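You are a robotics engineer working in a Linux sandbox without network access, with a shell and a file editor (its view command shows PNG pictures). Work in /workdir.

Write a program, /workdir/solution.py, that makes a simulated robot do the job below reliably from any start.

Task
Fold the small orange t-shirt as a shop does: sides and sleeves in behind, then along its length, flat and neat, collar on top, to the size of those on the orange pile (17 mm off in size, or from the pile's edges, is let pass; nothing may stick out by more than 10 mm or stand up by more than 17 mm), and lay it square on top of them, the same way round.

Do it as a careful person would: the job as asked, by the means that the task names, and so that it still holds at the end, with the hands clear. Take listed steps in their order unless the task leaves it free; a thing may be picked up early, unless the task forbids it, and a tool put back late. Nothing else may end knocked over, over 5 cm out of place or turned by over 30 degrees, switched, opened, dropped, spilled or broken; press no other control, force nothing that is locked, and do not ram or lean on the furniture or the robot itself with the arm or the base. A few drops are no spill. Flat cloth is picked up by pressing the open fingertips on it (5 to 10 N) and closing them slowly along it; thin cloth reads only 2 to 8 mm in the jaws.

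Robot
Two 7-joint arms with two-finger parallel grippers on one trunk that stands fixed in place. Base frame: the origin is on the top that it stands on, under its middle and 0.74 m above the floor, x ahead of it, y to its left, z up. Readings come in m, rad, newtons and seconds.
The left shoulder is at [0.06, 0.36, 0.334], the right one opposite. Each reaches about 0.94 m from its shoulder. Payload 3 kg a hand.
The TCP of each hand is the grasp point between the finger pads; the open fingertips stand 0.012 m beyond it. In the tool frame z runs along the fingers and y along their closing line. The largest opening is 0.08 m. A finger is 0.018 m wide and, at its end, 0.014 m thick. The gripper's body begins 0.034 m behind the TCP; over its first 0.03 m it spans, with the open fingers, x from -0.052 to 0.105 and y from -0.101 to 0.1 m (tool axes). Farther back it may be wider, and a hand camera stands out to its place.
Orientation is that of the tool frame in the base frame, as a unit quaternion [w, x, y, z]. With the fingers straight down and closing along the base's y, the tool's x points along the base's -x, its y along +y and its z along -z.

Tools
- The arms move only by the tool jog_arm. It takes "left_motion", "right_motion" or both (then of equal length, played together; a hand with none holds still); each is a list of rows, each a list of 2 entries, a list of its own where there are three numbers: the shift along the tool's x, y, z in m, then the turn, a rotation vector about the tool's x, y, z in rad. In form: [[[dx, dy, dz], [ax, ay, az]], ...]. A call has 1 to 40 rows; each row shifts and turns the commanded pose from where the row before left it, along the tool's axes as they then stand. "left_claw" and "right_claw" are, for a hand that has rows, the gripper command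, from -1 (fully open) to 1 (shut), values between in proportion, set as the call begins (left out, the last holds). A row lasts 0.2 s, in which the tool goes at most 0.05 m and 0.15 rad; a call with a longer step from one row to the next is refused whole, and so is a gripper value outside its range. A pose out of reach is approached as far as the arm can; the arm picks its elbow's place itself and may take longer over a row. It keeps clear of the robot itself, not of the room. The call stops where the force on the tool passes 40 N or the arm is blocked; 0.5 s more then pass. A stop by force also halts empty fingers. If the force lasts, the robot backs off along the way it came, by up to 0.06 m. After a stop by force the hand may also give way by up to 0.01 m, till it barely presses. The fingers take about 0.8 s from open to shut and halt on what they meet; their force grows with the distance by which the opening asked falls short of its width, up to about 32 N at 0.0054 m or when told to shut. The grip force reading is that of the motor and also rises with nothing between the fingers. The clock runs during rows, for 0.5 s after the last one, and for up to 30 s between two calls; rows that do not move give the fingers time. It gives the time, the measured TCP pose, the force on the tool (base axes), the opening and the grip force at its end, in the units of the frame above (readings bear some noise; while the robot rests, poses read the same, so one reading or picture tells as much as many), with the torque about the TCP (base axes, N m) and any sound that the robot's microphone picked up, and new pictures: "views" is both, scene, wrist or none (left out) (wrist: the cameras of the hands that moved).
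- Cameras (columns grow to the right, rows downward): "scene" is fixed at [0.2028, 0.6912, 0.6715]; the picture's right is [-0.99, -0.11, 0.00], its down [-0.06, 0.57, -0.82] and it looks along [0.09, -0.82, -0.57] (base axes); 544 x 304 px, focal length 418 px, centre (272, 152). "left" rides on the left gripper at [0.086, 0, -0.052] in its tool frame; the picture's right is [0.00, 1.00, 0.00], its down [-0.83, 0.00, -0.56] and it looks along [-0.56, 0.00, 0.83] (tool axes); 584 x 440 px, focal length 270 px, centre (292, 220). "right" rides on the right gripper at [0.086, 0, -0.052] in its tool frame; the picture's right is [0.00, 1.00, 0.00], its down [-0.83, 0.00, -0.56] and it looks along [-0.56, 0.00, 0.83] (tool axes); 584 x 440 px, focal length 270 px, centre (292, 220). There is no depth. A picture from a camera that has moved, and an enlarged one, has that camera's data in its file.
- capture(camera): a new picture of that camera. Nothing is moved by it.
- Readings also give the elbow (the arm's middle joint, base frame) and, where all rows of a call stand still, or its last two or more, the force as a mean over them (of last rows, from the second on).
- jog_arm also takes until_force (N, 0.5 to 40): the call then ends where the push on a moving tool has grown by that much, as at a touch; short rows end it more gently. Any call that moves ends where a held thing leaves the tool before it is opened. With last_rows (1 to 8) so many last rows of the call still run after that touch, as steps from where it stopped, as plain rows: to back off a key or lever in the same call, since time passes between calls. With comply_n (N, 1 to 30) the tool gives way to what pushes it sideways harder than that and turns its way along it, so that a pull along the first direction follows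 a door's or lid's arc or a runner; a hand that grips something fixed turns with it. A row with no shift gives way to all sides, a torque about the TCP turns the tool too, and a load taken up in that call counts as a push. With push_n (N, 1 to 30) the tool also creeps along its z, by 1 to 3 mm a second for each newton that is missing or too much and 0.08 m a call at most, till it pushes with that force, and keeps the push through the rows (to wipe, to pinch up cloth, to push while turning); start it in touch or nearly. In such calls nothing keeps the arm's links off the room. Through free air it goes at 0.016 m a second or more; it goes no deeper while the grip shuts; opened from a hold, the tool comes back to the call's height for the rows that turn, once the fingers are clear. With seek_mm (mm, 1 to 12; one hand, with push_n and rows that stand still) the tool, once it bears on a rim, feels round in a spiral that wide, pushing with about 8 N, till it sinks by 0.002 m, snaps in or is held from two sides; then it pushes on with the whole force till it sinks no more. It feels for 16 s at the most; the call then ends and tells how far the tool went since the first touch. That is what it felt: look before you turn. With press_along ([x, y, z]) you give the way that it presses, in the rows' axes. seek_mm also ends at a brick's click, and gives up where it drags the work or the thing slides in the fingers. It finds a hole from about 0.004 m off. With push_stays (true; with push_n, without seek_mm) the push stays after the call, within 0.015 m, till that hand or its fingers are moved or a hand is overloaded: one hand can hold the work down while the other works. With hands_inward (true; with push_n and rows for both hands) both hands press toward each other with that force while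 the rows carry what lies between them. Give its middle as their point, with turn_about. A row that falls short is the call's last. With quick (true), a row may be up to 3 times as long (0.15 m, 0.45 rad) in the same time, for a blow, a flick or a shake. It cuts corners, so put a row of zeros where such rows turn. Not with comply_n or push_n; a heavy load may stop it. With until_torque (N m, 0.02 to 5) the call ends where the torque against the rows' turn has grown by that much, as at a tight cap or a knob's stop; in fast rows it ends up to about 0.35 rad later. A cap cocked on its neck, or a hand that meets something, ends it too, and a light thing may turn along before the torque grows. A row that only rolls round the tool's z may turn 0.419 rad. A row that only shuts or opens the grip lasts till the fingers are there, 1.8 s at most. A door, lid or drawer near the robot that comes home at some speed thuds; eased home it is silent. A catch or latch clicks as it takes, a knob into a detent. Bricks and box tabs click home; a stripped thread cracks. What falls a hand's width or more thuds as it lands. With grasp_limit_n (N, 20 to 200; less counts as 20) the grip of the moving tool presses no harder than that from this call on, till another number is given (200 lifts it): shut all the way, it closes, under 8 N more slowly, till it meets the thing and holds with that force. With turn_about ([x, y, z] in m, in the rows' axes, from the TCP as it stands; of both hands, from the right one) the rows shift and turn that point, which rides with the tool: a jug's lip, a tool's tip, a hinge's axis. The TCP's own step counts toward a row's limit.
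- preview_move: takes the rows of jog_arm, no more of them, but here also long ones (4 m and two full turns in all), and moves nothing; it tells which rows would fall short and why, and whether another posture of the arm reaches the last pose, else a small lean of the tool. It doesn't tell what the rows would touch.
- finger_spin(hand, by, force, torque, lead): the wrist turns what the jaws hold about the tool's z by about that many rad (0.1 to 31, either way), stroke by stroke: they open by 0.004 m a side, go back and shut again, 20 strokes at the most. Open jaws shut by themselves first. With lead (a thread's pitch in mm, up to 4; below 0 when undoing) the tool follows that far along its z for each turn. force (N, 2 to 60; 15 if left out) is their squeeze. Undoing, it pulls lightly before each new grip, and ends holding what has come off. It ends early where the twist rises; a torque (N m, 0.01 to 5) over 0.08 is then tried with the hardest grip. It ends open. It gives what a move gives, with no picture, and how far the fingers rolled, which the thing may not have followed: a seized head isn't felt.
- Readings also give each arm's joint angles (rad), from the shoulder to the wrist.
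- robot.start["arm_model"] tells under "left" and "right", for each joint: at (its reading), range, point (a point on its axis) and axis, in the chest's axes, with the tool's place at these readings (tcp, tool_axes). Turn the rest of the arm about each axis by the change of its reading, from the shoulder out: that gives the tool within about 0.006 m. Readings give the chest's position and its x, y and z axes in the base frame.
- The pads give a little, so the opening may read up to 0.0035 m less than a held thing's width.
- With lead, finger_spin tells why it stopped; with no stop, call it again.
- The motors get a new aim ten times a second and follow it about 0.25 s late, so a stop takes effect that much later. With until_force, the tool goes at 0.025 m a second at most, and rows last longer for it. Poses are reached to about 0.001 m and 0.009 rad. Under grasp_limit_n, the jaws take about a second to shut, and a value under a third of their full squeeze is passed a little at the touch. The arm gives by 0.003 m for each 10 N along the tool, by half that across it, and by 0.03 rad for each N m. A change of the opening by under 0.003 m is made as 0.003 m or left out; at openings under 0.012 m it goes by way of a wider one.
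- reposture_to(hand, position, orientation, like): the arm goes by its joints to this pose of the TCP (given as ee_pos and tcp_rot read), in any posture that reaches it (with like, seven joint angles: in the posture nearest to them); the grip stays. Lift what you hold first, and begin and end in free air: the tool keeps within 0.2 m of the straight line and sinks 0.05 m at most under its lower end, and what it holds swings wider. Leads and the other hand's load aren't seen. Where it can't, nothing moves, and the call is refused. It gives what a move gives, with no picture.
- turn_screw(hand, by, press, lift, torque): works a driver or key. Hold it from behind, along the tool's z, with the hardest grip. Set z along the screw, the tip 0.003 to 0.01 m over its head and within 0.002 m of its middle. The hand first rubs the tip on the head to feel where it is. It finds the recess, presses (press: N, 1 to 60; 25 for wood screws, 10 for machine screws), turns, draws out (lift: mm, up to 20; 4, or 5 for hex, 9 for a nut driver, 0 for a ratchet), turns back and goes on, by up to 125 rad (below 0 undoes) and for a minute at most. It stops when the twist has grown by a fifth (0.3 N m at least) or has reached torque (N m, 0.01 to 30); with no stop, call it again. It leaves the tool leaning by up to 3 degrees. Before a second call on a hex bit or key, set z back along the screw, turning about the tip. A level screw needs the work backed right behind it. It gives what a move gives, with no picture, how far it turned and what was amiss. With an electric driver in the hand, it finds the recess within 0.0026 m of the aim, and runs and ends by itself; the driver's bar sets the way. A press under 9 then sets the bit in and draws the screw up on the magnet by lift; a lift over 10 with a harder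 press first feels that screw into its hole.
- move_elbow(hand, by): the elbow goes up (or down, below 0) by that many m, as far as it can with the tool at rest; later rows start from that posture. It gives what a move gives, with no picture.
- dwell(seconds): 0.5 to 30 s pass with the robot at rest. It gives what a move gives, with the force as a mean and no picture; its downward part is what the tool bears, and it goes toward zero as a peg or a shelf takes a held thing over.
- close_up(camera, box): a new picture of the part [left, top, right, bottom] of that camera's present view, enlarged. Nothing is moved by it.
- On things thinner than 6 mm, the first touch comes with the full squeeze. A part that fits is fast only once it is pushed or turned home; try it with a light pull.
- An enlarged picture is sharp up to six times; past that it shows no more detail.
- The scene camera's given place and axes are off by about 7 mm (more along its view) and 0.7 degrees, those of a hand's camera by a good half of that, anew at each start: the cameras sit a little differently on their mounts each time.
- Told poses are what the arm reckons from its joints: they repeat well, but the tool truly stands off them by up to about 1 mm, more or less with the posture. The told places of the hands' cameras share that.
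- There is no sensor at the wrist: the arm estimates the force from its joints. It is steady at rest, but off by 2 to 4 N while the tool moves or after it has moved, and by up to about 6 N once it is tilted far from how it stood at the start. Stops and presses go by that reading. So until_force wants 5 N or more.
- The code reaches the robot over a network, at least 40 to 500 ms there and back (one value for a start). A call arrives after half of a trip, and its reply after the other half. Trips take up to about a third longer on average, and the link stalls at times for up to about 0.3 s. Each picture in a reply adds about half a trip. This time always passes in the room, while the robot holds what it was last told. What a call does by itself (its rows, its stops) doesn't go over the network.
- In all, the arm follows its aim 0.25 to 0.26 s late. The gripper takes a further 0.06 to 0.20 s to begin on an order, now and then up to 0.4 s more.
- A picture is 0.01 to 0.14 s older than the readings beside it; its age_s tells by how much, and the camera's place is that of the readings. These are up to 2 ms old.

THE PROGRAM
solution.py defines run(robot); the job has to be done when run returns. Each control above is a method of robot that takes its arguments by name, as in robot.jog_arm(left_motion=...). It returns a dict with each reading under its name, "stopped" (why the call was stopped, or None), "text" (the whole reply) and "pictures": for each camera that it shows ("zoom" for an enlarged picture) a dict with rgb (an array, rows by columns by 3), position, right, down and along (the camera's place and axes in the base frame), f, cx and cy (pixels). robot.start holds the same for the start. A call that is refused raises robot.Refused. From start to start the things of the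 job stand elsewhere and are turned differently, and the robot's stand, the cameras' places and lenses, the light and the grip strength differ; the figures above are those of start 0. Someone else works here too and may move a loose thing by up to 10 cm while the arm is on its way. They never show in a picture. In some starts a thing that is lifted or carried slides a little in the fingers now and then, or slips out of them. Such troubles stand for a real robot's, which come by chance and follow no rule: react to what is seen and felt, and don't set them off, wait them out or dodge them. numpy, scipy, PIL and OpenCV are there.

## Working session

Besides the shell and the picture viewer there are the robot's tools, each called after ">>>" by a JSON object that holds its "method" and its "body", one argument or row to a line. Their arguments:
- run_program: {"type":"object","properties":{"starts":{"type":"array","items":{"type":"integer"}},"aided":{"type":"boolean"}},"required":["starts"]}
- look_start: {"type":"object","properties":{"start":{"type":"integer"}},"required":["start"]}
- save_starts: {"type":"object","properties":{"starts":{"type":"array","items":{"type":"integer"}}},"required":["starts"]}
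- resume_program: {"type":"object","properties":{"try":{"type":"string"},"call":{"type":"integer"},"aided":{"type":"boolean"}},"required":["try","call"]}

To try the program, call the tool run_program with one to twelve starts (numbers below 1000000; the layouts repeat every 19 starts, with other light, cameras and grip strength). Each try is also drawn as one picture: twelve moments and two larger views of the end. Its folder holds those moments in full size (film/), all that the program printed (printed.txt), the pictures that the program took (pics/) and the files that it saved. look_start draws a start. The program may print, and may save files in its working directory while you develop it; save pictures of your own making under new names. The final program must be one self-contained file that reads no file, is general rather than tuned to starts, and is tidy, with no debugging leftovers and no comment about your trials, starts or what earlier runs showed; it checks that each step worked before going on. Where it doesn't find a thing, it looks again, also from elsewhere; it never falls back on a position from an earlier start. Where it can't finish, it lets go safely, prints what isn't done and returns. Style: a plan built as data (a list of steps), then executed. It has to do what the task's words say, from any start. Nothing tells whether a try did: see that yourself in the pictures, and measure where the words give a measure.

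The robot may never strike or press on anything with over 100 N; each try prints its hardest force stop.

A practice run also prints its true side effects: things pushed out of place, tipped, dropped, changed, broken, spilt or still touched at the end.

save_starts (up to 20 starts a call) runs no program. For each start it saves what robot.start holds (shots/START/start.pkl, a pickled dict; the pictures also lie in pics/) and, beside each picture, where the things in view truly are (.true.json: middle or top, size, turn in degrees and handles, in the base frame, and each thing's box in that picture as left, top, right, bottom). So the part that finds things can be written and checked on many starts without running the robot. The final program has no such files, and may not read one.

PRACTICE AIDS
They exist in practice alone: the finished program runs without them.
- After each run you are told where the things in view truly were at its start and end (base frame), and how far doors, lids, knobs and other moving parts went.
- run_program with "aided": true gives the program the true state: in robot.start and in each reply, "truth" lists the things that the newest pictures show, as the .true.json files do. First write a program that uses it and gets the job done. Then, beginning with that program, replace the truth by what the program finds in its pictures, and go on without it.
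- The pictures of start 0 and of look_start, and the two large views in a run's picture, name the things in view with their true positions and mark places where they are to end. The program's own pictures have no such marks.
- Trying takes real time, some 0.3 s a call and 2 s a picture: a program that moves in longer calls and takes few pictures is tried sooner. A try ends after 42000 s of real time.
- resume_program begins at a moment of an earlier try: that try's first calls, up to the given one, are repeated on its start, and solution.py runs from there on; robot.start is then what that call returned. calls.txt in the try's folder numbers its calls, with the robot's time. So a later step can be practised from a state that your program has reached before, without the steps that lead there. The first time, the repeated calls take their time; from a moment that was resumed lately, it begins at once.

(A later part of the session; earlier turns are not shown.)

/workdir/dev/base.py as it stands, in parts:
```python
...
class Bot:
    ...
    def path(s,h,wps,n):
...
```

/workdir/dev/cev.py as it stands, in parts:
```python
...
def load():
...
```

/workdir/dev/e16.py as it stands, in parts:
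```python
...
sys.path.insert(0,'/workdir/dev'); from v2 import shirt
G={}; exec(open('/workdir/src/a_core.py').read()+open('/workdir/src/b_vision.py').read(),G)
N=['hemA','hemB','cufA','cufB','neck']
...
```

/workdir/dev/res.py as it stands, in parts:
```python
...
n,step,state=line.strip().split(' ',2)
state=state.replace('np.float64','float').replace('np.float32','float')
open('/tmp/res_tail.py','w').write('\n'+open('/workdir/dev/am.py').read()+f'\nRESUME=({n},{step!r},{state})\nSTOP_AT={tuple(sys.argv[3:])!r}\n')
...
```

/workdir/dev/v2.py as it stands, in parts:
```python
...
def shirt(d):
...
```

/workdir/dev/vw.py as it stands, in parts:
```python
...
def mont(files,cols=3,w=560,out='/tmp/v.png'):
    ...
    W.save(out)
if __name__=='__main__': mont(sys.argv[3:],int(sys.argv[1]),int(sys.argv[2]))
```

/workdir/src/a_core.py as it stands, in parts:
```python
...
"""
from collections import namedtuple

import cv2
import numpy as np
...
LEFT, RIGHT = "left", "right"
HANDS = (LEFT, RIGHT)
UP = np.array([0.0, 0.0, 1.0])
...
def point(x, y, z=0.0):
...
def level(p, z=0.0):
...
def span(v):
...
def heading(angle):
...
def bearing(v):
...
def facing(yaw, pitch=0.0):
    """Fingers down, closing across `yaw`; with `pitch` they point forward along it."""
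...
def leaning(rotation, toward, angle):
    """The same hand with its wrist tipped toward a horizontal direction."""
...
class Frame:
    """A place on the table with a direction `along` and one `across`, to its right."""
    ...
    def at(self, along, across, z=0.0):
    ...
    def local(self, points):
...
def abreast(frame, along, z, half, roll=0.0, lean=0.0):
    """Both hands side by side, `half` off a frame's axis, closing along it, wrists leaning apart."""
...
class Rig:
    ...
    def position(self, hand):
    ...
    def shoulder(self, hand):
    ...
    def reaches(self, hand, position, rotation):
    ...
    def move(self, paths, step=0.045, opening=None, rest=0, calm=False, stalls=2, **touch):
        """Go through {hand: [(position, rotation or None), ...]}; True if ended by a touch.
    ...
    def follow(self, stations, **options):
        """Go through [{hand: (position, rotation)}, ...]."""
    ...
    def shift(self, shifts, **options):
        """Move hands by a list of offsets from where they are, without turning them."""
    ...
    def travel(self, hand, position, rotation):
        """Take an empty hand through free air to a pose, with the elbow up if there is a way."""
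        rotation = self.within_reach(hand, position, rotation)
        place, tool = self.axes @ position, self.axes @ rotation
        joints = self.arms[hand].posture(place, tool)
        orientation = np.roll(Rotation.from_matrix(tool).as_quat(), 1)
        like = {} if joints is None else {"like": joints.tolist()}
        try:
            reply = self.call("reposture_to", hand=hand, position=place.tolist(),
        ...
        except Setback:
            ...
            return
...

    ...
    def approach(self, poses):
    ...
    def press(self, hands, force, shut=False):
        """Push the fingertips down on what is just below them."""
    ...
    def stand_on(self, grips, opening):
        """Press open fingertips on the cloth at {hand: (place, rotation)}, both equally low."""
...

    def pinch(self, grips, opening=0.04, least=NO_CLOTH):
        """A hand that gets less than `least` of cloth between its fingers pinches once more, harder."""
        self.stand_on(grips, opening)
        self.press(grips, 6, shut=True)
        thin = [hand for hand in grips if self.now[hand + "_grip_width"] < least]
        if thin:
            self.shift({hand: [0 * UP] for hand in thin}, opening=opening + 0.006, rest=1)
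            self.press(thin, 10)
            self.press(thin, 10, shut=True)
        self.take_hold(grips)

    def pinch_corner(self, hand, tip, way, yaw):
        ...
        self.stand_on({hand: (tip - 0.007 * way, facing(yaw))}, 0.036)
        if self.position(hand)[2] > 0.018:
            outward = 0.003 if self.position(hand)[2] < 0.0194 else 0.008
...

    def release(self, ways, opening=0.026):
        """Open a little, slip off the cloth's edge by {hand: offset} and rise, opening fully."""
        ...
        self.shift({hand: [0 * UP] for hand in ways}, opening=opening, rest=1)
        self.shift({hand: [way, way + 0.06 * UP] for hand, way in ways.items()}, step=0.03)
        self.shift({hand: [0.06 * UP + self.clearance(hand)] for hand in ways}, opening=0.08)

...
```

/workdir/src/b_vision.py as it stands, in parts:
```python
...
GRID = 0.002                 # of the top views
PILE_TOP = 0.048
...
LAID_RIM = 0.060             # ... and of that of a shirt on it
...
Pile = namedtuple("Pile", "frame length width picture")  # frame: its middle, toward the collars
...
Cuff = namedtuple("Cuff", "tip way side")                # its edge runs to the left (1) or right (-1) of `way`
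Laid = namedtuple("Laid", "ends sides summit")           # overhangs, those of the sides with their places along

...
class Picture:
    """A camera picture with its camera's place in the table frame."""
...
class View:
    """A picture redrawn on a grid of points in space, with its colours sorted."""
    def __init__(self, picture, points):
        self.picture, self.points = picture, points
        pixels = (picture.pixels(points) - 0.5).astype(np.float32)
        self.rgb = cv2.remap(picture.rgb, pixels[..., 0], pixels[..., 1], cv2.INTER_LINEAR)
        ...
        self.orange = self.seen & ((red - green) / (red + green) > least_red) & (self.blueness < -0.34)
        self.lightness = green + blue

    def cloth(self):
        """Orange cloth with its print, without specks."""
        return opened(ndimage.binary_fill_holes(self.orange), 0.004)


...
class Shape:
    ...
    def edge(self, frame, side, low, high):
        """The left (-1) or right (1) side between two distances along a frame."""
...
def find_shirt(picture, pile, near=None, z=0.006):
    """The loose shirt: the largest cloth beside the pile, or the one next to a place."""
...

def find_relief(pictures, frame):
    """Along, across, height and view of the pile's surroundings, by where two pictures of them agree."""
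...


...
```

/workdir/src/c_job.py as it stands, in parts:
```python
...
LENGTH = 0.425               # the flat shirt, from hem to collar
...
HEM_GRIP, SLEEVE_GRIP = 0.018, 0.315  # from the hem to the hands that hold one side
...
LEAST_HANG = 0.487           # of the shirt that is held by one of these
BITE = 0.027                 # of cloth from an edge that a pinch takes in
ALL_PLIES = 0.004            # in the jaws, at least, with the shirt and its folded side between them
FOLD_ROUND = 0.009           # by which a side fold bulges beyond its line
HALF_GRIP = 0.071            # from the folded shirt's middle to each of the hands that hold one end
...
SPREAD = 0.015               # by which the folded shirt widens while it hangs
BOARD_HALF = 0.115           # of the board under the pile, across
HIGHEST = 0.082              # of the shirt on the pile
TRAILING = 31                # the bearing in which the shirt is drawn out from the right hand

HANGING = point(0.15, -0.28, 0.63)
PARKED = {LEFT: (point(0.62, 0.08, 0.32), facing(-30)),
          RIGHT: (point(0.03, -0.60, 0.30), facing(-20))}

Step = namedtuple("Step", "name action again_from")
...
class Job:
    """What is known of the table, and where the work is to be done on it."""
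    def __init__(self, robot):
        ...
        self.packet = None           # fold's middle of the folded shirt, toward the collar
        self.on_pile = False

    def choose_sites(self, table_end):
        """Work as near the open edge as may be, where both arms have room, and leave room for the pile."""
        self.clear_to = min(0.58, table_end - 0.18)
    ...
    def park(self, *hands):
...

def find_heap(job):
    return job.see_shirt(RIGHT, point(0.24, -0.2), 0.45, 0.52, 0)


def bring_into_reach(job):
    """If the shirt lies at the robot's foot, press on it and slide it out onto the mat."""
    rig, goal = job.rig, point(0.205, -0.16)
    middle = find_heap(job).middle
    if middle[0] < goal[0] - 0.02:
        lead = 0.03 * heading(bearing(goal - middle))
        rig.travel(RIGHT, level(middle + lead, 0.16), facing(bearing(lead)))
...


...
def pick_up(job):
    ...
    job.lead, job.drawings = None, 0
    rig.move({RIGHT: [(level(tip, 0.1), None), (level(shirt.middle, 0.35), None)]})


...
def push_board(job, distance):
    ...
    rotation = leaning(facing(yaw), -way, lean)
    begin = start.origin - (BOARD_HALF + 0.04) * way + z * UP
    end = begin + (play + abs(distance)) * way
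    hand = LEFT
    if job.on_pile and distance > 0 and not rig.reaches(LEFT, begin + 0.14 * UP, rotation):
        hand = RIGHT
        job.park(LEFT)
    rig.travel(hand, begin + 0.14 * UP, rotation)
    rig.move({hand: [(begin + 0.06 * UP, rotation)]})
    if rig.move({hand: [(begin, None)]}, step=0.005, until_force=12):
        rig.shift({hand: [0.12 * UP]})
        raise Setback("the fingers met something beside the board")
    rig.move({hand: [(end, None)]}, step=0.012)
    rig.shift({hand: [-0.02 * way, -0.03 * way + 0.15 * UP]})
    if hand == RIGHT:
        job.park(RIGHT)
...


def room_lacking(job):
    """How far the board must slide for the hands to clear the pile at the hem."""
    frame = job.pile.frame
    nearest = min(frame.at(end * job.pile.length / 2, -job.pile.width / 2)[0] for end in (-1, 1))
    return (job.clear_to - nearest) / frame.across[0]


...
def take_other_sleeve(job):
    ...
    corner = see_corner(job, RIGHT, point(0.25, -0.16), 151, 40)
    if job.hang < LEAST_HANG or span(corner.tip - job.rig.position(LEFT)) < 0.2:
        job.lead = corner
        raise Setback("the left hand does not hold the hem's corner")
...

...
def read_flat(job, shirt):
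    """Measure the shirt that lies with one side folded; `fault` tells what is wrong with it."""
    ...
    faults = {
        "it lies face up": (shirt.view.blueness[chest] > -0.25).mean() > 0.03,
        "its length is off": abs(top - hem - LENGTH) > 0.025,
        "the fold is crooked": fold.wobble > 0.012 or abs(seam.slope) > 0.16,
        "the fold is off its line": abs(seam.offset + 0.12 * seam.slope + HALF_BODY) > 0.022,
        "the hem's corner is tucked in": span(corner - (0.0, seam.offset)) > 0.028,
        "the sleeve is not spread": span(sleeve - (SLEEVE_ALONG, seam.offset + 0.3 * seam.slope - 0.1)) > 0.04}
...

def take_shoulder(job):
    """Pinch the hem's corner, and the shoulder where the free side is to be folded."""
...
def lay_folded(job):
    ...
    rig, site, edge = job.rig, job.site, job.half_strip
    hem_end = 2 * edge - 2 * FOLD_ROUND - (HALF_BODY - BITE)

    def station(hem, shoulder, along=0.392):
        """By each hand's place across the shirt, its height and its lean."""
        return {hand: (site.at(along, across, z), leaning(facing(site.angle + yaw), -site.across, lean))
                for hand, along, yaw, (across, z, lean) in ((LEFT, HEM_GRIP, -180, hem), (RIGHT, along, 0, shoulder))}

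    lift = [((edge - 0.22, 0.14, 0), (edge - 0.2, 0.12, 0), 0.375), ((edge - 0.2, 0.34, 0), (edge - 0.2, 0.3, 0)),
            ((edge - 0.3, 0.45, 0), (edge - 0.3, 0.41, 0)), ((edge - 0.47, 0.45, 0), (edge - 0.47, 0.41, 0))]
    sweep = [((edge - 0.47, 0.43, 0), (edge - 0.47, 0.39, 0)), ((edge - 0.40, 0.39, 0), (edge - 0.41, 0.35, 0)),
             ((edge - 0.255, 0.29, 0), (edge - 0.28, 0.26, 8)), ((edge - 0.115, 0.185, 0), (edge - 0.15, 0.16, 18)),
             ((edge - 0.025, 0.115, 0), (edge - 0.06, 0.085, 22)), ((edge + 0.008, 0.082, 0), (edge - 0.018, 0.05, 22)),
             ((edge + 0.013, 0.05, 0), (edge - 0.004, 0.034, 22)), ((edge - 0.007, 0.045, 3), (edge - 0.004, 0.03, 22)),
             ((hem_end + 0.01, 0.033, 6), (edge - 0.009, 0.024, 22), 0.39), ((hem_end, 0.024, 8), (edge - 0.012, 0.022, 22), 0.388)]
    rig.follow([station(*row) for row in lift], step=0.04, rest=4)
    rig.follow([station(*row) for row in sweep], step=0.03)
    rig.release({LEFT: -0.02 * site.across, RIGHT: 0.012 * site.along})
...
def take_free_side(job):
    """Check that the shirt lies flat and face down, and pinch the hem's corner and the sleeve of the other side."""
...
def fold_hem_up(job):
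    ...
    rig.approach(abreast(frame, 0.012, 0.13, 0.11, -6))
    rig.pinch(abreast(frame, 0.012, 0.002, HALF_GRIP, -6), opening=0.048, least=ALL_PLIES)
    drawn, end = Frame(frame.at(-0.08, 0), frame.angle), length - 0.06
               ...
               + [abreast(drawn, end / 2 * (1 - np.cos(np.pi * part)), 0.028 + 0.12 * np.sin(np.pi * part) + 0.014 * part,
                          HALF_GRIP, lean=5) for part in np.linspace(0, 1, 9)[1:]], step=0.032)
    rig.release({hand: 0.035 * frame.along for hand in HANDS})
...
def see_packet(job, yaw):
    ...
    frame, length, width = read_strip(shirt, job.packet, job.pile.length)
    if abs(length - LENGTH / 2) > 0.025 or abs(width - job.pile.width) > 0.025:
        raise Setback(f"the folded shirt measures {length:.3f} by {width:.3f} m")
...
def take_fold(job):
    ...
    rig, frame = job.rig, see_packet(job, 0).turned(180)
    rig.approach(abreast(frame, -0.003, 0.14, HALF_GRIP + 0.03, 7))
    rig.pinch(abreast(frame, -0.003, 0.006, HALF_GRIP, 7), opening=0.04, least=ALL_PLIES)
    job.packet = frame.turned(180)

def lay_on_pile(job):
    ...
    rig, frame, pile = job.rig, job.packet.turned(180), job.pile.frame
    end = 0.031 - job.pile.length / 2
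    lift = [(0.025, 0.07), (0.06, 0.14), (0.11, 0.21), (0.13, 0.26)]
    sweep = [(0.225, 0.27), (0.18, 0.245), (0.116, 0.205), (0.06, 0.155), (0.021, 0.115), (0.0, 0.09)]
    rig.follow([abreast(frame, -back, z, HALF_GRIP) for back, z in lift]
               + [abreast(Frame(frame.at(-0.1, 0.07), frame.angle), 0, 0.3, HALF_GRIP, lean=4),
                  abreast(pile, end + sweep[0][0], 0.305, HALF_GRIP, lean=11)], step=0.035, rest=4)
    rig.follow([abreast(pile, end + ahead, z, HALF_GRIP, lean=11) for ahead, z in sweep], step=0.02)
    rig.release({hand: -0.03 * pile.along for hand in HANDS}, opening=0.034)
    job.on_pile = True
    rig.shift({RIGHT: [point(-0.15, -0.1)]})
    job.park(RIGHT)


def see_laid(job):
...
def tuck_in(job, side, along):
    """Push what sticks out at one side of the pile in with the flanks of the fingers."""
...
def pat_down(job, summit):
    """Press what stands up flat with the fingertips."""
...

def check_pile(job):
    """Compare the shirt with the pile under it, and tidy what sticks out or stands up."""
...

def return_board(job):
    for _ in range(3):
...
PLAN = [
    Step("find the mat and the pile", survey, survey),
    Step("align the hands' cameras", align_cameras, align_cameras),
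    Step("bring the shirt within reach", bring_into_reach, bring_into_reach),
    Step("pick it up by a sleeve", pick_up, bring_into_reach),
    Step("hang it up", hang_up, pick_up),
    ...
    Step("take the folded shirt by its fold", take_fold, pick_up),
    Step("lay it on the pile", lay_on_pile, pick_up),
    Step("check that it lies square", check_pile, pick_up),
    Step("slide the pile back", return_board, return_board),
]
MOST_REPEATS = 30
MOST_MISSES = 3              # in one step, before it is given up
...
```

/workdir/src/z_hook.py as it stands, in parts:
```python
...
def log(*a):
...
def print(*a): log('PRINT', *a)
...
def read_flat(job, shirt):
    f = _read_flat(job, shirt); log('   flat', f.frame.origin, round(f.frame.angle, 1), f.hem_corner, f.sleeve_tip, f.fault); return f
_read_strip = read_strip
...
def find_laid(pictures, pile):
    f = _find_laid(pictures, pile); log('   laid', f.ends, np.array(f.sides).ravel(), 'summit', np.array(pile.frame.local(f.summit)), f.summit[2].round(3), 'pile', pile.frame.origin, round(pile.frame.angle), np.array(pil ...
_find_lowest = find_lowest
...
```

View /tmp/v.png

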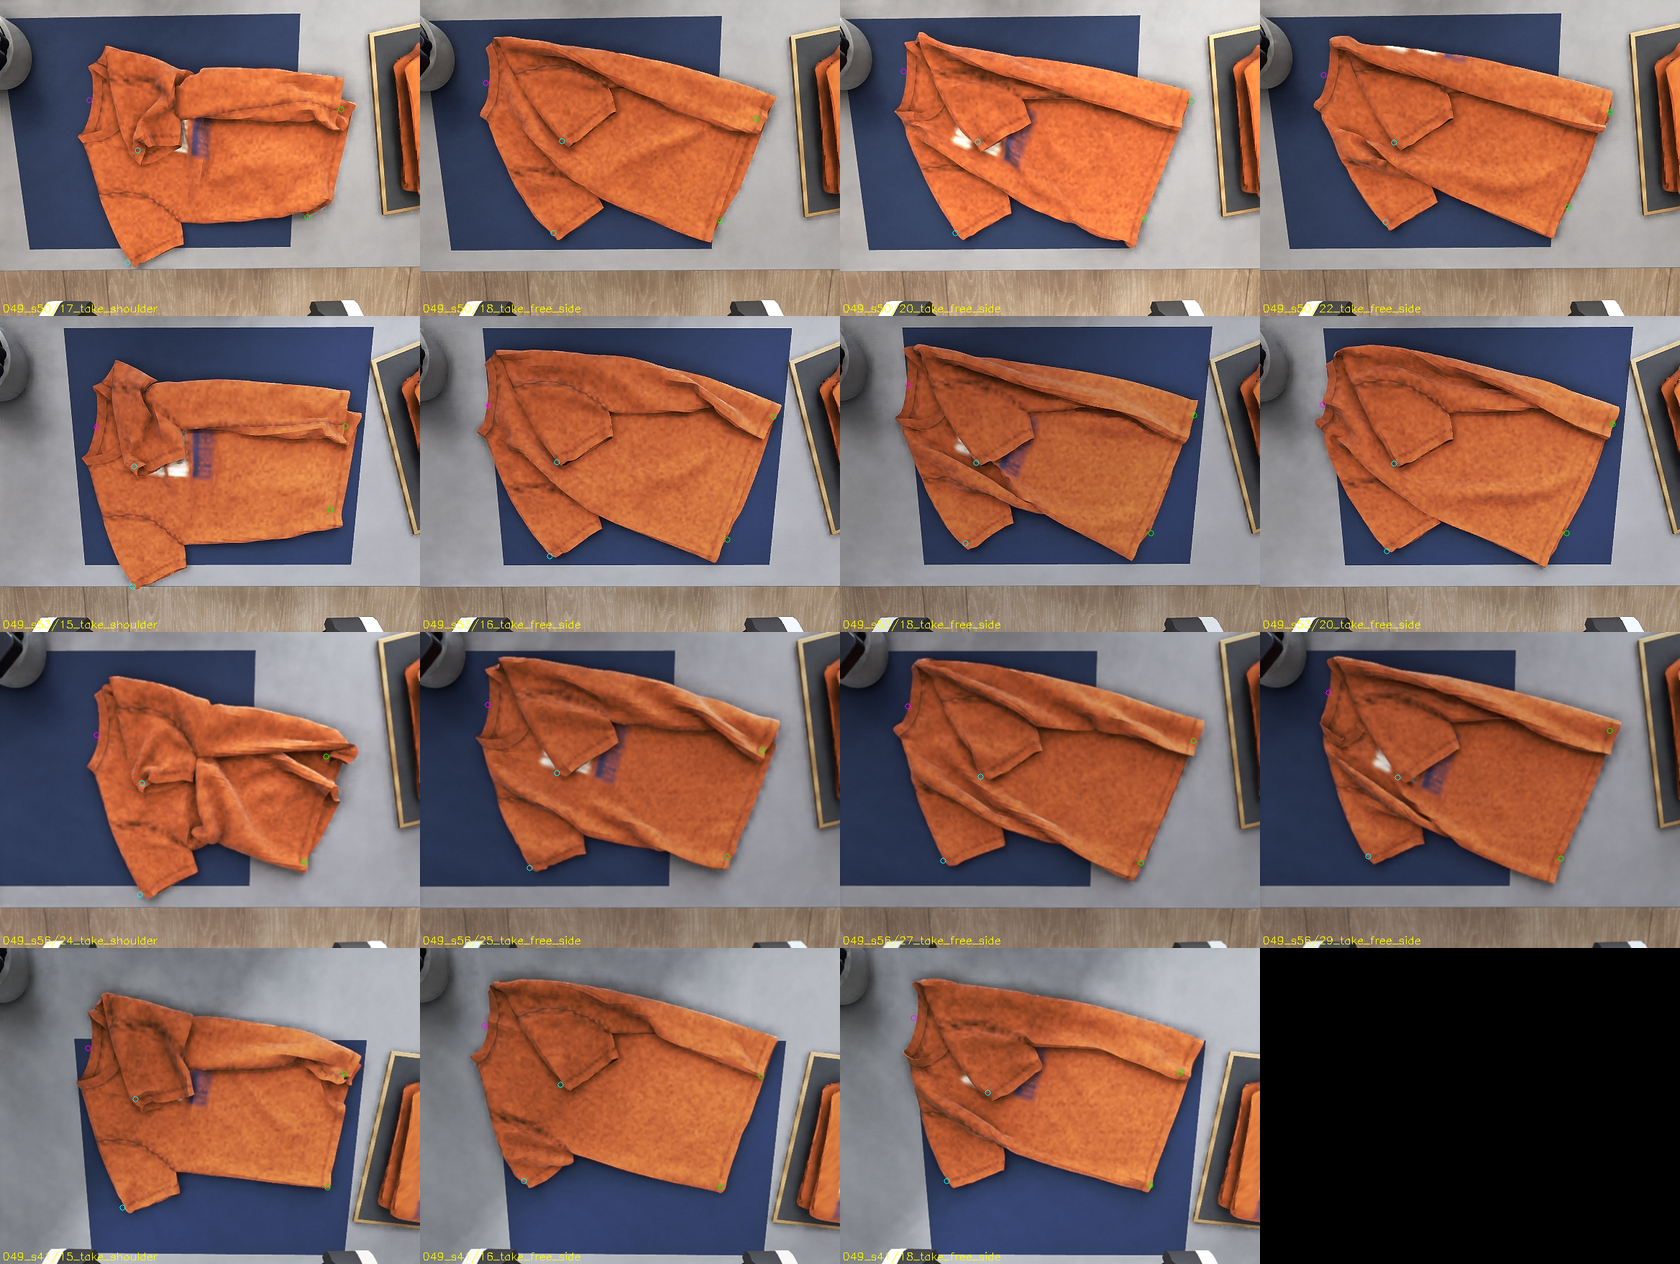

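```bash
cd /workdir; cp -r src /tmp/src_bak_6; cat > /tmp/p6.py <<'EOF'
import re
def sub(f, old, new):
    s=open(f).read(); assert s.count(old)==1,(f,old,s.count(old)); open(f,'w').write(s.replace(old,new))
A,B,C='src/a_core.py','src/b_vision.py','src/c_job.py'
sub(A,'from collections import namedtuple\n','from collections import namedtuple\nfrom contextlib import suppress\n')
sub(A,'''    def pinch(self, grips, opening=0.04, least=NO_CLOTH):
        """A hand that gets less than `least` of cloth between its fingers pinches once more, harder."""
        self.stand_on(grips, opening)
        self.press(grips, 6, shut=True)
        thin = [hand for hand in grips if self.now[hand + "_grip_width"] < least]
        if thin:
            self.shift({hand: [0 * UP] for hand in thin}, opening=opening + 0.006, rest=1)
            self.press(thin, 10)
            self.press(thin, 10, shut=True)
''','''    def pinch(self, grips, opening=0.04):
        """A hand that gets no cloth between its fingers pinches once more, harder."""
        self.stand_on(grips, opening)
        self.press(grips, 6, shut=True)
        empty = [hand for hand in grips if self.now[hand + "_grip_width"] < self.NO_CLOTH]
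        if empty:
            self.shift({hand: [0 * UP] for hand in empty}, opening=opening + 0.006, rest=1)
            self.press(empty, 10)
            self.press(empty, 10, shut=True)
''')
sub(A,'if self.position(hand)[2] > 0.018:','if self.position(hand)[2] > 0.0172:')
sub(A,'''        self.shift({hand: [way, way + 0.06 * UP] for hand, way in ways.items()}, step=0.03)
''','''        with suppress(Setback):
            self.shift({hand: [way] for hand, way in ways.items()}, step=0.03)
        self.shift({hand: [0.06 * UP] for hand in ways}, step=0.03)
''')
sub(A,'"""Take an empty hand through free air to a pose','"""Take a hand through free air to a pose')

sub(B,'''Laid = namedtuple("Laid", "ends sides summit")           # overhangs, those of the sides with their places along''',
      '''Laid = namedtuple("Laid", "ends sides summit face_up")   # overhangs, those of the sides with their places along''')
sub(B,'''        self.lightness = green + blue
''','''        self.lightness = green + blue

    def print_share(self, part):
        """How much of a part of the shirt shows its print."""
        return (self.blueness[part] > -0.25).mean()
''')
s=open(B).read(); i=s.index('def find_relief')
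s=s[:i]+'''def find_top(pictures, pile):
    """The inner part of the shirt on the pile, drawn at the heights where two pictures of it agree."""
    along, across = np.meshgrid(np.arange(-0.1, 0.1, GRID), np.arange(-0.084, 0.084, GRID), indexing="ij")
    ground = pile.frame.at(along[..., None], across[..., None])
    levels, misfits = np.arange(PILE_TOP, 0.11, 0.001), []
    for z in levels:
        first, second = (np.log(View(picture, ground + z * UP).lightness) for picture in pictures)
        difference = first - second
        misfits.append(cv2.GaussianBlur(np.abs(difference - cv2.GaussianBlur(difference, (0, 0), 4)), (0, 0), 3))
    height = ndimage.grey_opening(ndimage.median_filter(levels[np.argmin(misfits, axis=0)], 7), 7)
    return View(pictures[0], (ground + height[..., None] * UP)[8:-8, 8:-8])


def find_laid(pictures, pile):
    """How the shirt lies on the pile, by pictures from above the pile's left and right side."""
    outlines = [np.array(pile.frame.local(find_shirt(picture, None, pile.frame.origin, LAID_RIM).points))
                for picture in pictures]
    ends = np.mean([(-along.min(), along.max()) for along, _ in outlines], 0) - pile.length / 2
    sides = [(along[side * across > (side * across).max() - 0.004].mean(), (side * across).max() - pile.width / 2)
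             for side, (along, across) in zip((-1, 1), outlines)]
    top = find_top(pictures, pile)
    highest = ndimage.uniform_filter(top.points[..., 2], 7).argmax()
    return Laid(ends, sides, top.points.reshape(-1, 3)[highest], top.print_share(top.seen) > 0.08)
'''
open(B,'w').write(s)

sub(C,'''ALL_PLIES = 0.004            # in the jaws, at least, with the shirt and its folded side between them
''','''FOLD_BITE = 0.033            # ... and of the folded shirt, to get all its plies
''')
sub(C,'''    rig, goal = job.rig, point(0.205, -0.16)
''','''    rig, goal = job.rig, point(min(0.255, near_side(job.pile) - 0.12), -0.14)
''')
sub(C,'''    if middle[0] < goal[0] - 0.02:
''','''    if middle[0] < min(goal[0] - 0.02, 0.2):
''')
sub(C,'''def find_heap(job):''','''def near_side(pile):
    """The x of the pile's nearest corner."""
    return min(pile.frame.at(end * pile.length / 2, -pile.width / 2)[0] for end in (-1, 1))


def find_heap(job):''')
sub(C,'''    frame = job.pile.frame
    nearest = min(frame.at(end * job.pile.length / 2, -job.pile.width / 2)[0] for end in (-1, 1))
    return (job.clear_to - nearest) / frame.across[0]
''','''    return (job.clear_to - near_side(job.pile)) / job.pile.frame.across[0]
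''')
sub(C,'''    rig.move({RIGHT: [(level(tip, 0.1), None), (level(shirt.middle, 0.35), None)]})
''','''    inward = 0.05 * heading(bearing(shirt.middle - tip))
    rig.move({RIGHT: [(level(tip, 0.04), facing(yaw)), (level(tip + inward, 0.08), facing(yaw))]})
    rig.travel(RIGHT, level(shirt.middle, 0.35), facing(yaw))
''')
sub(C,'''    begin = start.origin - (BOARD_HALF + 0.04) * way + z * UP
    end = begin + (play + abs(distance)) * way
    hand = LEFT
    if job.on_pile and distance > 0 and not rig.reaches(LEFT, begin + 0.14 * UP, rotation):
        hand = RIGHT
        job.park(LEFT)
    rig.travel(hand, begin + 0.14 * UP, rotation)
    rig.move({hand: [(begin + 0.06 * UP, rotation)]})
''','''    begin = start.origin - (BOARD_HALF + 0.04) * way + z * UP
    hand, near = LEFT, rig.reaches(LEFT, begin + 0.14 * UP, rotation) and rig.reaches(LEFT, begin, rotation)
    if distance < 0 and not near:
        begin, play = begin + 0.009 * way + 0.03 * start.along, play - 0.009
    if distance > 0 and not near and job.on_pile:
        hand = RIGHT
        job.park(LEFT)
    if distance < 0:
        rig.travel(hand, level(start.origin, 0.2), rotation)
        rig.move({hand: [(begin + 0.12 * UP, None), (begin + 0.06 * UP, None)]})
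    else:
        rig.travel(hand, begin + 0.14 * UP, rotation)
        rig.move({hand: [(begin + 0.06 * UP, rotation)]})
''')
sub(C,'''    rig.move({hand: [(end, None)]}, step=0.012)
''','''    rig.move({hand: [(begin + (play + abs(distance)) * way, None)]}, step=0.012)
''')
sub(C,'''    if job.hang < LEAST_HANG or span(corner.tip - job.rig.position(LEFT)) < 0.2:
''','''    gap = span(corner.tip - job.rig.position(LEFT))
    if gap < 0.2 or job.hang < LEAST_HANG - 0.012 * (corner.is_cuff and gap > 0.24):
''')
sub(C,'''(shirt.view.blueness[chest] > -0.25).mean() > 0.03,''','''shirt.view.print_share(chest) > 0.006,''')
sub(C,'''abs(top - hem - LENGTH) > 0.025,''','''not -0.015 < top - hem - LENGTH < 0.03,''')
sub(C,'''abs(seam.slope) > 0.16,''','''abs(seam.slope) > 0.2,''')
sub(C,'''span(corner - (0.0, seam.offset)) > 0.028,''','''span(corner - (0.0, seam.offset)) > 0.04,''')
s=open(C).read(); i=s.index('    hem_end = 2 * edge - 2 * FOLD_ROUND'); j=s.index('    rig.follow([station(*row) for row in lift]')
s=s[:i]+'''
    def station(hem, shoulder, along=0.392):
        """By each hand's place across the fold's line, its height and its lean."""
        return {hand: (site.at(along, edge + across, z), leaning(facing(site.angle + yaw), -site.across, lean))
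                for hand, along, yaw, (across, z, lean) in ((LEFT, HEM_GRIP, -180, hem), (RIGHT, along, 0, shoulder))}

    lift = [((-0.22, 0.15, 0), (-0.2, 0.12, 0), 0.375), ((-0.2, 0.36, 0), (-0.2, 0.3, 0)),
            ((-0.3, 0.47, 0), (-0.3, 0.41, 0)), ((-0.47, 0.47, 0), (-0.47, 0.41, 0))]
    sweep = [((-0.47, 0.45, 0), (-0.47, 0.39, 0)), ((-0.395, 0.41, 0), (-0.41, 0.35, 0)),
             ((-0.243, 0.305, 0), (-0.28, 0.26, 8)), ((-0.098, 0.196, 0), (-0.15, 0.16, 18)),
             ((-0.005, 0.122, 0), (-0.06, 0.085, 22)), ((0.03, 0.086, 0), (-0.018, 0.05, 22)),
             ((0.022, 0.058, 0), (-0.004, 0.034, 22)), ((-0.012, 0.052, 3), (-0.004, 0.03, 22)),
             ((-0.062, 0.036, 6), (-0.009, 0.024, 22), 0.39), ((-0.075, 0.024, 8), (-0.012, 0.022, 22), 0.388)]
'''+s[j:]
open(C,'w').write(s)
sub(C,''', opening=0.048, least=ALL_PLIES)''',''', opening=0.048)''')
sub(C,'''HALF_GRIP, lean=5) for part''','''HALF_GRIP, lean=4 + 6 * part) for part''')
sub(C,'''    if abs(length - LENGTH / 2) > 0.025 or abs(width - job.pile.width) > 0.025:''','''    if abs(length - LENGTH / 2) > 0.025 or not -0.035 < width - job.pile.width < 0.02:''')
sub(C,'''    rig.approach(abreast(frame, -0.003, 0.14, HALF_GRIP + 0.03, 7))
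    rig.pinch(abreast(frame, -0.003, 0.006, HALF_GRIP, 7), opening=0.04, least=ALL_PLIES)
''','''    opening = FOLD_BITE + 0.017
    rig.approach(abreast(frame, 0, 0.14, HALF_GRIP + 0.03, 7))
    rig.pinch(abreast(frame, opening / 2 - FOLD_BITE, 0.006, HALF_GRIP, 7), opening)
''')
sub(C,'''    end = 0.031 - job.pile.length / 2
    lift = [(0.025, 0.07), (0.06, 0.14), (0.11, 0.21), (0.13, 0.26)]
    sweep = [(0.225, 0.27), (0.18, 0.245), (0.116, 0.205), (0.06, 0.155), (0.021, 0.115), (0.0, 0.09)]
''','''    end, part = FOLD_BITE + 0.008 - job.pile.length / 2, (LENGTH / 2 - FOLD_BITE) / 0.19
    lift = [(0.025, 0.07), (0.06, 0.14), (0.11, 0.21), (0.13, 0.26)]
    sweep = [(part * ahead, 0.09 + part * up)
             for ahead, up in ((0.225, 0.18), (0.18, 0.155), (0.116, 0.115), (0.06, 0.065), (0.021, 0.025), (0.0, 0.0))]
''')
sub(C,'''    rig.follow([abreast(pile, end + ahead, z, HALF_GRIP, lean=11) for ahead, z in sweep], step=0.02)
    rig.release({hand: -0.03 * pile.along for hand in HANDS}, opening=0.034)
    job.on_pile = True
''','''    job.on_pile = True
    rig.follow([abreast(pile, end + ahead, z, HALF_GRIP, lean=11) for ahead, z in sweep], step=0.02)
    rig.release({hand: -(FOLD_BITE + 0.007) * pile.along for hand in HANDS}, opening=0.034)
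''')
s=open(C).read(); i=s.index('def check_pile'); j=s.index('def return_board')
s=s[:i]+'''def take_off(job):
    """Lift the shirt off the pile again with the right hand."""
    rig, place = job.rig, job.pile.frame.at(0.07, -0.06, 0.075)
    rotation = facing(bearing(place - rig.shoulder(RIGHT)))
    job.park(LEFT)
    rig.travel(RIGHT, place + 0.1 * UP, rotation)
    rig.pinch({RIGHT: (place, rotation)})
    rig.move({RIGHT: [(level(place, 0.3), rotation), (level(place - point(0.1, 0), 0.55), rotation)]})
    job.on_pile, job.by_cuff, job.drawings = False, False, 0


def check_pile(job):
    """Compare the shirt with the pile under it, and tidy what sticks out or stands up; if that won't do, fold it anew."""
    if not job.on_pile:
        return pick_up
    laid = see_laid(job)
    for _ in range(2):
        bulges = [(side, along) for side, (along, overhang) in zip((-1, 1), laid.sides) if overhang > 0.008]
        if not laid.face_up or not bulges and laid.summit[2] < HIGHEST:
            break
        for side, along in bulges:
            tuck_in(job, side, along)
        if not bulges:
            pat_down(job, laid.summit)
        laid = see_laid(job)
    overhangs = [*laid.ends, *(overhang for _, overhang in laid.sides)]
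    job.neat = laid.face_up and all(-0.017 < overhang < 0.012 for overhang in overhangs)
    if not job.neat and job.rig.now["time_s"] < PATIENCE - 600:
        take_off(job)
        return hang_up


'''+s[j:]
i=s.index('MOST_REPEATS = 30')
s=s[:i]+'''

def withdraw(job, hand):
    """Open a hand, raise it and take it out of the way, as far as each of these can be done."""
    rig = job.rig
    rig.holding.discard(hand)
    with suppress(Setback):
        rig.shift({hand: [0 * UP]}, opening=max(rig.now[hand + "_grip_width"], 0.04), rest=1)
    with suppress(Setback):
        rig.shift({hand: [max(0.2 - rig.position(hand)[2], 0) * UP]})
    with suppress(Setback):
        rig.shift({hand: [0 * UP]}, opening=0.08)
    with suppress(Setback):
        job.park(hand)


def let_go(job):
    """Put down whatever is held in the middle of the table and take the hands away."""
    rig = job.rig
    spots = {LEFT: point(0.42, -0.1, 0.05), RIGHT: point(0.13, -0.26, 0.05)}
    for hand in HANDS:
        if hand not in rig.holding:
            withdraw(job, hand)
    held = sorted(rig.holding)
    if held:
        job.on_pile = False
        try:
            rig.move({hand: [(level(spots[hand], max(rig.position(hand)[2], 0.2)), None), (spots[hand], None)]
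                      for hand in held})
        except Setback:
            with suppress(Setback):
                rig.approach({hand: (level(spots[hand], 0.12), facing(0)) for hand in sorted(rig.holding)})
        with suppress(Setback):
            rig.release({hand: 0 * UP for hand in held}, opening=0.05)
    for hand in held:
        withdraw(job, hand)


def give_up(job, steps):
    let_go(job)
    try:
        return_board(job)
        steps = [step for step in steps if step.action is not return_board]
    except Setback:
        let_go(job)
    print("Not done:", "; ".join(step.name for step in steps))


def run(robot):
    job = Job(robot)
    actions = [step.action for step in PLAN]
    index, misses, setbacks = 0, 0, 0
    while index < len(PLAN):
        step = PLAN[index]
        try:
            back_to, misses = step.action(job), 0
        except Setback as setback:
            print(f"Could not {step.name}: {setback}.")
            back_to, misses, setbacks = step.action, misses + 1, setbacks + 1
            if misses == MOST_MISSES or not isinstance(setback, Miss):
                let_go(job)
                back_to, misses = step.again_from, 0
            if setbacks > MOST_SETBACKS or job.rig.now["time_s"] > PATIENCE:
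                return give_up(job, PLAN[index:])
        index = index + 1 if back_to is None else actions.index(back_to)
    print("The shirt lies folded on the pile." if job.neat else "Not done: the shirt does not lie square on the pile.")
'''
open(C,'w').write(s)
sub(C,'''TRAILING = 31                # the bearing in which the shirt is drawn out from the right hand
''','''TRAILING = 31                # the bearing in which the shirt is drawn out from the right hand
MOST_MISSES = 3              # pinches in vain, before a step is given up
MOST_SETBACKS = 40           # ... and steps in vain, before the job is
PATIENCE = 2400              # seconds after which a step is not tried again
''')
sub(C,'''        self.on_pile = False

''','''        self.on_pile = False
        self.neat = False            # whether it was seen to lie square there

''')
sub(C,'''Step("lay it on the pile", lay_on_pile, pick_up),
    Step("check that it lies square", check_pile, pick_up),''','''Step("lay it on the pile", lay_on_pile, check_pile),
    Step("check that it lies square", check_pile, check_pile),''')
sub('src/z_hook.py',"f.summit[2].round(3), 'pile'","f.summit[2].round(3), 'up', f.face_up, 'pile'")
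sub('src/z_hook.py',"f.sleeve_tip, f.fault)","f.sleeve_tip, 'len %.3f' % np.diff(shirt.ends(f.frame, 0.06))[0], 'seam', np.array(shirt.edge(f.frame, -1, 0.05, 0.18)), f.fault)")
EOF
python3 /tmp/p6.py && src/mk.sh z_hook.py && python3 -m pyflakes solution.py 2>/dev/null | head; ls dev; timeout 500 python3 dev/mock.py 0 2 17 2>&1 | cut -c1-220 | head -50
```

```text
am.py
base.py
cev.py
cset.py
e1.py
e10.py
e11.py
e12.py
e13.py
e14.py
e15.py
e16.py
e17.py
e18.py
e19.py
e2.py
e3.py
e4.py
e5.py
e6.py
e7.py
e8.py
e9.py
fitq.py
kin.py
lay.py
lg.sh
mk.sh
mock.py
ov.py
pv.py
res.py
tab.py
tc.py
tp.py
tv.py
tvis.py
v2.py
vw.py
  elbow left lay_doubled [-0.24 -1.47  0.79  2.59  0.83  1.86  0.77] [ 1.08 -0.86  0.    2.68 -0.    1.32  1.7 ]
0 t=434
    ('lay_flat', 'rpole') (0.001, 80, [0.23, 0.04, 0.15], [1.7, 0.26, -0.26, 2.31, 1.07, 0.43, -0.13])
    ('fold_hem_up', 'arms') (0.002, 110, [0.54, -0.32, 0.03], [0.74, 1.05, 0.01, 1.22, -0.01, 0.88, -1.6])
    ('turn_packet', 'arms') (0.002, 123, [0.28, -0.29, 0.08], [0.35, 0.37, 0.41, 2.4, -0.35, 0.43, -1.41])
    ('take_fold', 'arms') (0.001, 143, [0.19, -0.13, 0.03], [1.24, 0.4, -0.07, 2.52, -0.32, 0.28, 0.7])
    ('lay_on_pile', 'arms') (0.001, 144, [0.19, -0.14, 0.05], [1.12, 0.32, 0.02, 2.57, -0.23, 0.28, 0.58])
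  elbow left lay_doubled [-0.24 -1.47  0.79  2.59  0.83  1.86  0.78] [ 1.08 -0.86  0.    2.68  0.    1.32  1.7 ]
2 t=430
    ('fold_hem_up', 'arms') (0.002, 284, [0.54, -0.36, 0.03], [0.69, 1.05, 0.02, 1.2, -0.02, 0.88, -1.65])
    ('turn_packet', 'arms') (0.002, 297, [0.28, -0.29, 0.08], [0.34, 0.37, 0.41, 2.4, -0.36, 0.43, -1.41])
    ('take_fold', 'arms') (0.001, 317, [0.19, -0.13, 0.03], [1.24, 0.4, -0.07, 2.52, -0.32, 0.28, 0.7])
    ('lay_on_pile', 'arms') (0.001, 318, [0.19, -0.14, 0.05], [1.12, 0.32, 0.02, 2.57, -0.23, 0.28, 0.58])
  elbow left lay_doubled [-0.23 -1.46  0.79  2.59  0.82  1.85  0.78] [ 1.08 -0.86  0.    2.68 -0.    1.32  1.69]
17 t=434
    ('fold_hem_up', 'arms') (0.002, 486, [0.54, -0.36, 0.03], [0.69, 1.05, 0.02, 1.2, -0.02, 0.89, -1.65])
    ('turn_packet', 'arms') (0.002, 499, [0.28, -0.29, 0.08], [0.34, 0.37, 0.41, 2.4, -0.36, 0.43, -1.41])
    ('take_fold', 'arms') (0.001, 519, [0.19, -0.13, 0.03], [1.24, 0.4, -0.07, 2.52, -0.32, 0.28, 0.7])
    ('lay_on_pile', 'arms') (0.001, 520, [0.19, -0.14, 0.05], [1.12, 0.32, 0.02, 2.57, -0.23, 0.28, 0.58])
```

```bash
cd /workdir; cat > /tmp/p7.py <<'EOF'
exec(open('/tmp/p6.py').read().split("sub(A,'from coll")[0])
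s=open(C).read(); i=s.index('def check_pile'); j=s.index('def return_board')
s=s[:i]+'''def check_pile(job):
    """Compare the shirt with the pile under it and tidy it; where that won't do, it is to be folded anew."""
    if not job.on_pile:
        return pick_up
    laid = see_laid(job)
    overhangs = [*laid.ends, *(overhang for _, overhang in laid.sides)]
    job.neat = laid.face_up and all(-0.017 < overhang < 0.012 for overhang in overhangs)
    bulges = [(side, along) for side, (along, overhang) in zip((-1, 1), laid.sides) if overhang > 0.008]
    if laid.face_up and job.tidyings < 2 and (bulges or laid.summit[2] > HIGHEST):
        job.tidyings += 1
        for side, along in bulges:
            tuck_in(job, side, along)
        if not bulges:
            pat_down(job, laid.summit)
        return check_pile
    if not job.neat and job.rig.now["time_s"] < PATIENCE - 600:
        take_off(job)
        return hang_up


'''+s[j:]
open(C,'w').write(s)
sub(C,'''    job.on_pile = True
''','''    job.on_pile, job.tidyings = True, 0
''')
sub(C,'''        self.neat = False ''','''        self.tidyings = 0            # how often it has been tidied there
        self.neat = False ''')
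EOF
python3 /tmp/p7.py
cat > dev/e20.py <<'EOF'
import sys,pickle,glob,re,numpy as np,cv2
G={}; exec(''.join(open('/workdir/src/'+f).read() for f in('a_core.py','b_vision.py','c_job.py')),G); globals().update(G)
np.set_printoptions(precision=3,suppress=True)
def state(run,step):
    st=[l for l in open(f'runs/{run}/states.txt') if l.split()[1]==step][0].strip().split(' ',2)[2].replace('np.float64','float').replace('np.float32','float'); return eval(st)
def pic(f,st,hand='left'):
    d=pickle.load(open(f,'rb')); P=Picture(d['pic'],d['axes'])
    R=P.basis@np.linalg.inv(np.array([[0,1,0],[-0.8265,0,-0.563],[-0.563,0,0.8265]]).T); P.position+=R@np.array(st['cam'][hand]); return P,d
def getpile(st): p=st['pile']; return Pile(Frame(p[1][1],p[1][2]),p[2],p[3],None)
if __name__=='__main__':
  for run in sys.argv[1:]:
    run=run.split('/')[-1]
    for f in sorted(glob.glob(f'runs/{run}/*take_free_side.pkl')+glob.glob(f'runs/{run}/*take_shoulder.pkl')):
        st=state(run,'take_shoulder'); P,d=pic(f,st)
        class J: pass
        J.site=Frame(st['site'][1],st['site'][2]); J.pile=getpile(st); J.half_strip=(J.pile.width-SPREAD)/2
        try:
            sh=find_shirt(P,J.pile,J.site.at(0.2,-0.06)); fl=read_flat(J,sh)
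        except Setback as e: print(f,e); continue
        al,ac=fl.frame.local(sh.view.points); chest=(al>0.13)&(al<0.31)&(abs(ac+0.01)<0.06)
        print(f[5:-4],'print %.4f'%sh.view.print_share(chest),'len %.3f'%np.diff(sh.ends(fl.frame,0.06))[0],np.array(sh.edge(fl.frame,-1,0.05,0.18)),fl.fault[:100])
EOF
python3 dev/e20.py runs/049_* 2>&1 | cut -c1-190
cat > dev/e18.py <<'EOF'
import sys; sys.path.insert(0,'/workdir/dev'); from e20 import *
from vw import mont
ims=[]
for run in sys.argv[1:]:
    st=state(run,'check_pile'); pile=getpile(st); fs=sorted(glob.glob(f'runs/{run}/*check_pile.pkl'))
    for k in (0,len(fs)//2*2-2):
        pics,ds=zip(*[pic(f,st) for f in fs[k:k+2]]); view=find_top(pics,pile); h=view.points[...,2]; L=find_laid(pics,pile)
        t=ds[0]['truth'] or []; t=t['things'] if isinstance(t,dict) else t
        print(run,[x['top_z'] for x in t if x['name'].startswith('small')],L.ends,np.array(L.sides).ravel(),np.array(pile.frame.local(L.summit)),L.summit[2].round(3),'print %.2f'%view.print_share(view.seen),'median %.3f'%np.median(h))
        c=cv2.applyColorMap(np.clip((h-0.05)/0.05*255,0,255).astype(np.uint8),cv2.COLORMAP_JET)[...,::-1].copy()
        if k==0: ims+=[view.rgb[::-1].copy(),c[::-1].copy()]
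mont(ims,6,220)
EOF
python3 dev/e18.py 049_start38 049_start45 049_start52
```

```text
049_start38/15_take_shoulder print 0.0861 len 0.424 [-0.143 -0.07   0.003] it lies face up
049_start38/16_take_free_side print 0.0000 len 0.439 [-0.184  0.067  0.002] 
049_start39/41_take_shoulder print 0.0000 len 0.385 [-0.085 -0.409  0.007] its length is off, the fold is crooked, the hem's corner is tucked in, the sleeve is not spread
049_start39/42_take_free_side print 0.1174 len 0.391 [-0.11  -0.066  0.029] it lies face up, its length is off, the fold is crooked, the fold is off its line, the sleeve is not
049_start39/43_take_shoulder print 0.1156 len 0.390 [-0.111 -0.064  0.029] it lies face up, its length is off, the fold is crooked, the fold is off its line, the sleeve is not
049_start39/44_take_free_side print 0.0000 len 0.413 [-0.104 -0.228  0.005] the fold is crooked, the fold is off its line, the sleeve is not spread
049_start39/45_take_shoulder print 0.0000 len 0.412 [-0.103 -0.234  0.006] the fold is crooked, the fold is off its line, the sleeve is not spread
049_start40/13_take_shoulder print 0.0641 len 0.428 [-0.159 -0.05   0.004] it lies face up, the sleeve is not spread
049_start40/14_take_free_side print 0.0000 len 0.436 [-0.179  0.081  0.002] 
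049_start41/15_take_shoulder print 0.0428 len 0.411 [-0.146 -0.031  0.001] it lies face up
049_start41/16_take_free_side print 0.0000 len 0.432 [-0.173  0.001  0.001] the sleeve is not spread
049_start41/17_take_shoulder print 0.0000 len 0.432 [-0.174  0.002  0.002] the sleeve is not spread
049_start41/18_take_free_side print 0.0246 len 0.427 [-0.175  0.086  0.001] it lies face up
049_start43/13_take_shoulder print 0.1097 len 0.433 [-0.161 -0.063  0.005] it lies face up
049_start43/14_take_free_side print 0.0000 len 0.442 [-0.177  0.017  0.001] 
049_start45/15_take_shoulder print 0.0831 len 0.429 [-0.156 -0.063  0.006] it lies face up
049_start45/16_take_free_side print 0.0000 len 0.439 [-0.177  0.009  0.001] 
049_start49/13_take_shoulder print 0.0532 len 0.427 [-0.154  0.009  0.001] it lies face up
049_start49/14_take_free_side print 0.0000 len 0.438 [-0.19   0.127  0.001] 
049_start50/17_take_shoulder print 0.0580 len 0.406 [-0.118 -0.186  0.004] it lies face up, its length is off, the sleeve is not spread
049_start50/18_take_free_side print 0.0000 len 0.426 [-0.178  0.203  0.002] the fold is crooked
049_start50/19_take_shoulder print 0.0000 len 0.426 [-0.181  0.214  0.002] the fold is crooked
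049_start50/20_take_free_side print 0.0428 len 0.425 [-0.184  0.22   0.005] it lies face up, the fold is crooked
049_start50/21_take_shoulder print 0.0413 len 0.424 [-0.184  0.221  0.005] it lies face up, the fold is crooked
049_start50/22_take_free_side print 0.0000 len 0.427 [-0.168  0.235  0.001] the fold is crooked
049_start50/40_take_shoulder print 0.0000 len 0.406 [-0.163  0.063  0.002] its length is off, the fold is crooked
049_start50/41_take_free_side print 0.0300 len 0.424 [-0.187  0.113  0.003] it lies face up
049_start50/42_take_shoulder print 0.0302 len 0.424 [-0.187  0.112  0.004] it lies face up
049_start50/43_take_free_side print 0.0000 len 0.427 [-0.171  0.103  0.002] 
049_start52/18_take_shoulder print 0.0659 len 0.430 [-0.151 -0.023  0.001] it lies face up
049_start52/19_take_free_side print 0.0000 len 0.434 [-0.185  0.092  0.003] 
049_start53/15_take_shoulder print 0.1002 len 0.408 [-0.129 -0.174  0.004] it lies face up, its length is off, the sleeve is not spread
049_start53/16_take_free_side print 0.0000 len 0.432 [-0.189  0.168  0.001] 
049_start53/17_take_shoulder print 0.0000 len 0.431 [-0.189  0.166  0.001] 
049_start53/18_take_free_side print 0.0257 len 0.431 [-0.194  0.327  0.002] it lies face up, the fold is crooked, the hem's corner is tucked in
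049_start53/19_take_shoulder print 0.0263 len 0.431 [-0.194  0.329  0.001] it lies face up, the fold is crooked, the hem's corner is tucked in
049_start53/20_take_free_side print 0.0000 len 0.429 [-0.194  0.206  0.001] the fold is crooked
049_start53/36_take_shoulder print 0.0731 len 0.350 [-0.085 -0.649  0.055] it lies face up, its length is off, the fold is crooked, the hem's corner is tucked in, the sleeve i
049_start55/36_take_shoulder print 0.0000 len 0.401 [-0.155  0.028  0.001] its length is off
049_start55/37_take_free_side print 0.0000 len 0.400 [-0.155  0.026  0.001] its length is off
049_start56/24_take_shoulder print 0.0000 len 0.390 [-0.147  0.143  0.004] its length is off, the fold is off its line, the sleeve is not spread
049_start56/25_take_free_side print 0.0561 len 0.437 [-0.159  0.042  0.005] it lies face up, the fold is crooked
049_start56/26_take_shoulder print 0.0559 len 0.437 [-0.159  0.049  0.006] it lies face up, the fold is crooked
049_start56/27_take_free_side print 0.0000 len 0.435 [-0.193  0.264  0.003] the fold is crooked
049_start56/28_take_shoulder print 0.0000 len 0.436 [-0.193  0.264  0.003] the fold is crooked
049_start56/29_take_free_side print 0.0328 len 0.428 [-0.194  0.199  0.002] it lies face up
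049_start56/36_take_shoulder print 0.0389 len 0.416 [-0.142 -0.032  0.002] it lies face up
049_start56/37_take_free_side print 0.0000 len 0.439 [-0.195  0.111  0.001] the fold is off its line
049_start56/38_take_shoulder print 0.0000 len 0.439 [-0.194  0.11   0.001] the fold is off its line
049_start56/39_take_free_side print 0.0445 len 0.432 [-0.198  0.239  0.004] it lies face up, the fold is crooked
049_start56/40_take_shoulder print 0.0432 len 0.432 [-0.197  0.244  0.004] it lies face up, the fold is crooked
049_start38 [0.091] [-0.003  0.003] [-0.006 -0.006  0.08   0.027] [0.018 0.064] 0.098 print 0.36 median 0.084
049_start38 [0.091] [-0.003  0.005] [-0.003 -0.005  0.089  0.025] [0.016 0.064] 0.098 print 0.36 median 0.082
049_start45 [0.081] [-0.002  0.005] [0.064 0.013 0.086 0.032] [-0.06   0.066] 0.08 print 0.32 median 0.072
049_start45 [0.082] [0.002 0.002] [0.033 0.008 0.084 0.028] [0.036 0.066] 0.082 print 0.32 median 0.072
049_start52 [0.085] [-0.004  0.004] [ 0.008 -0.004  0.036  0.01 ] [0.022 0.058] 0.087 print 0.33 median 0.076
049_start52 [0.085] [-0.003  0.002] [ 0.023 -0.001  0.025  0.007] [0.024 0.054] 0.086 print 0.33 median 0.075
```

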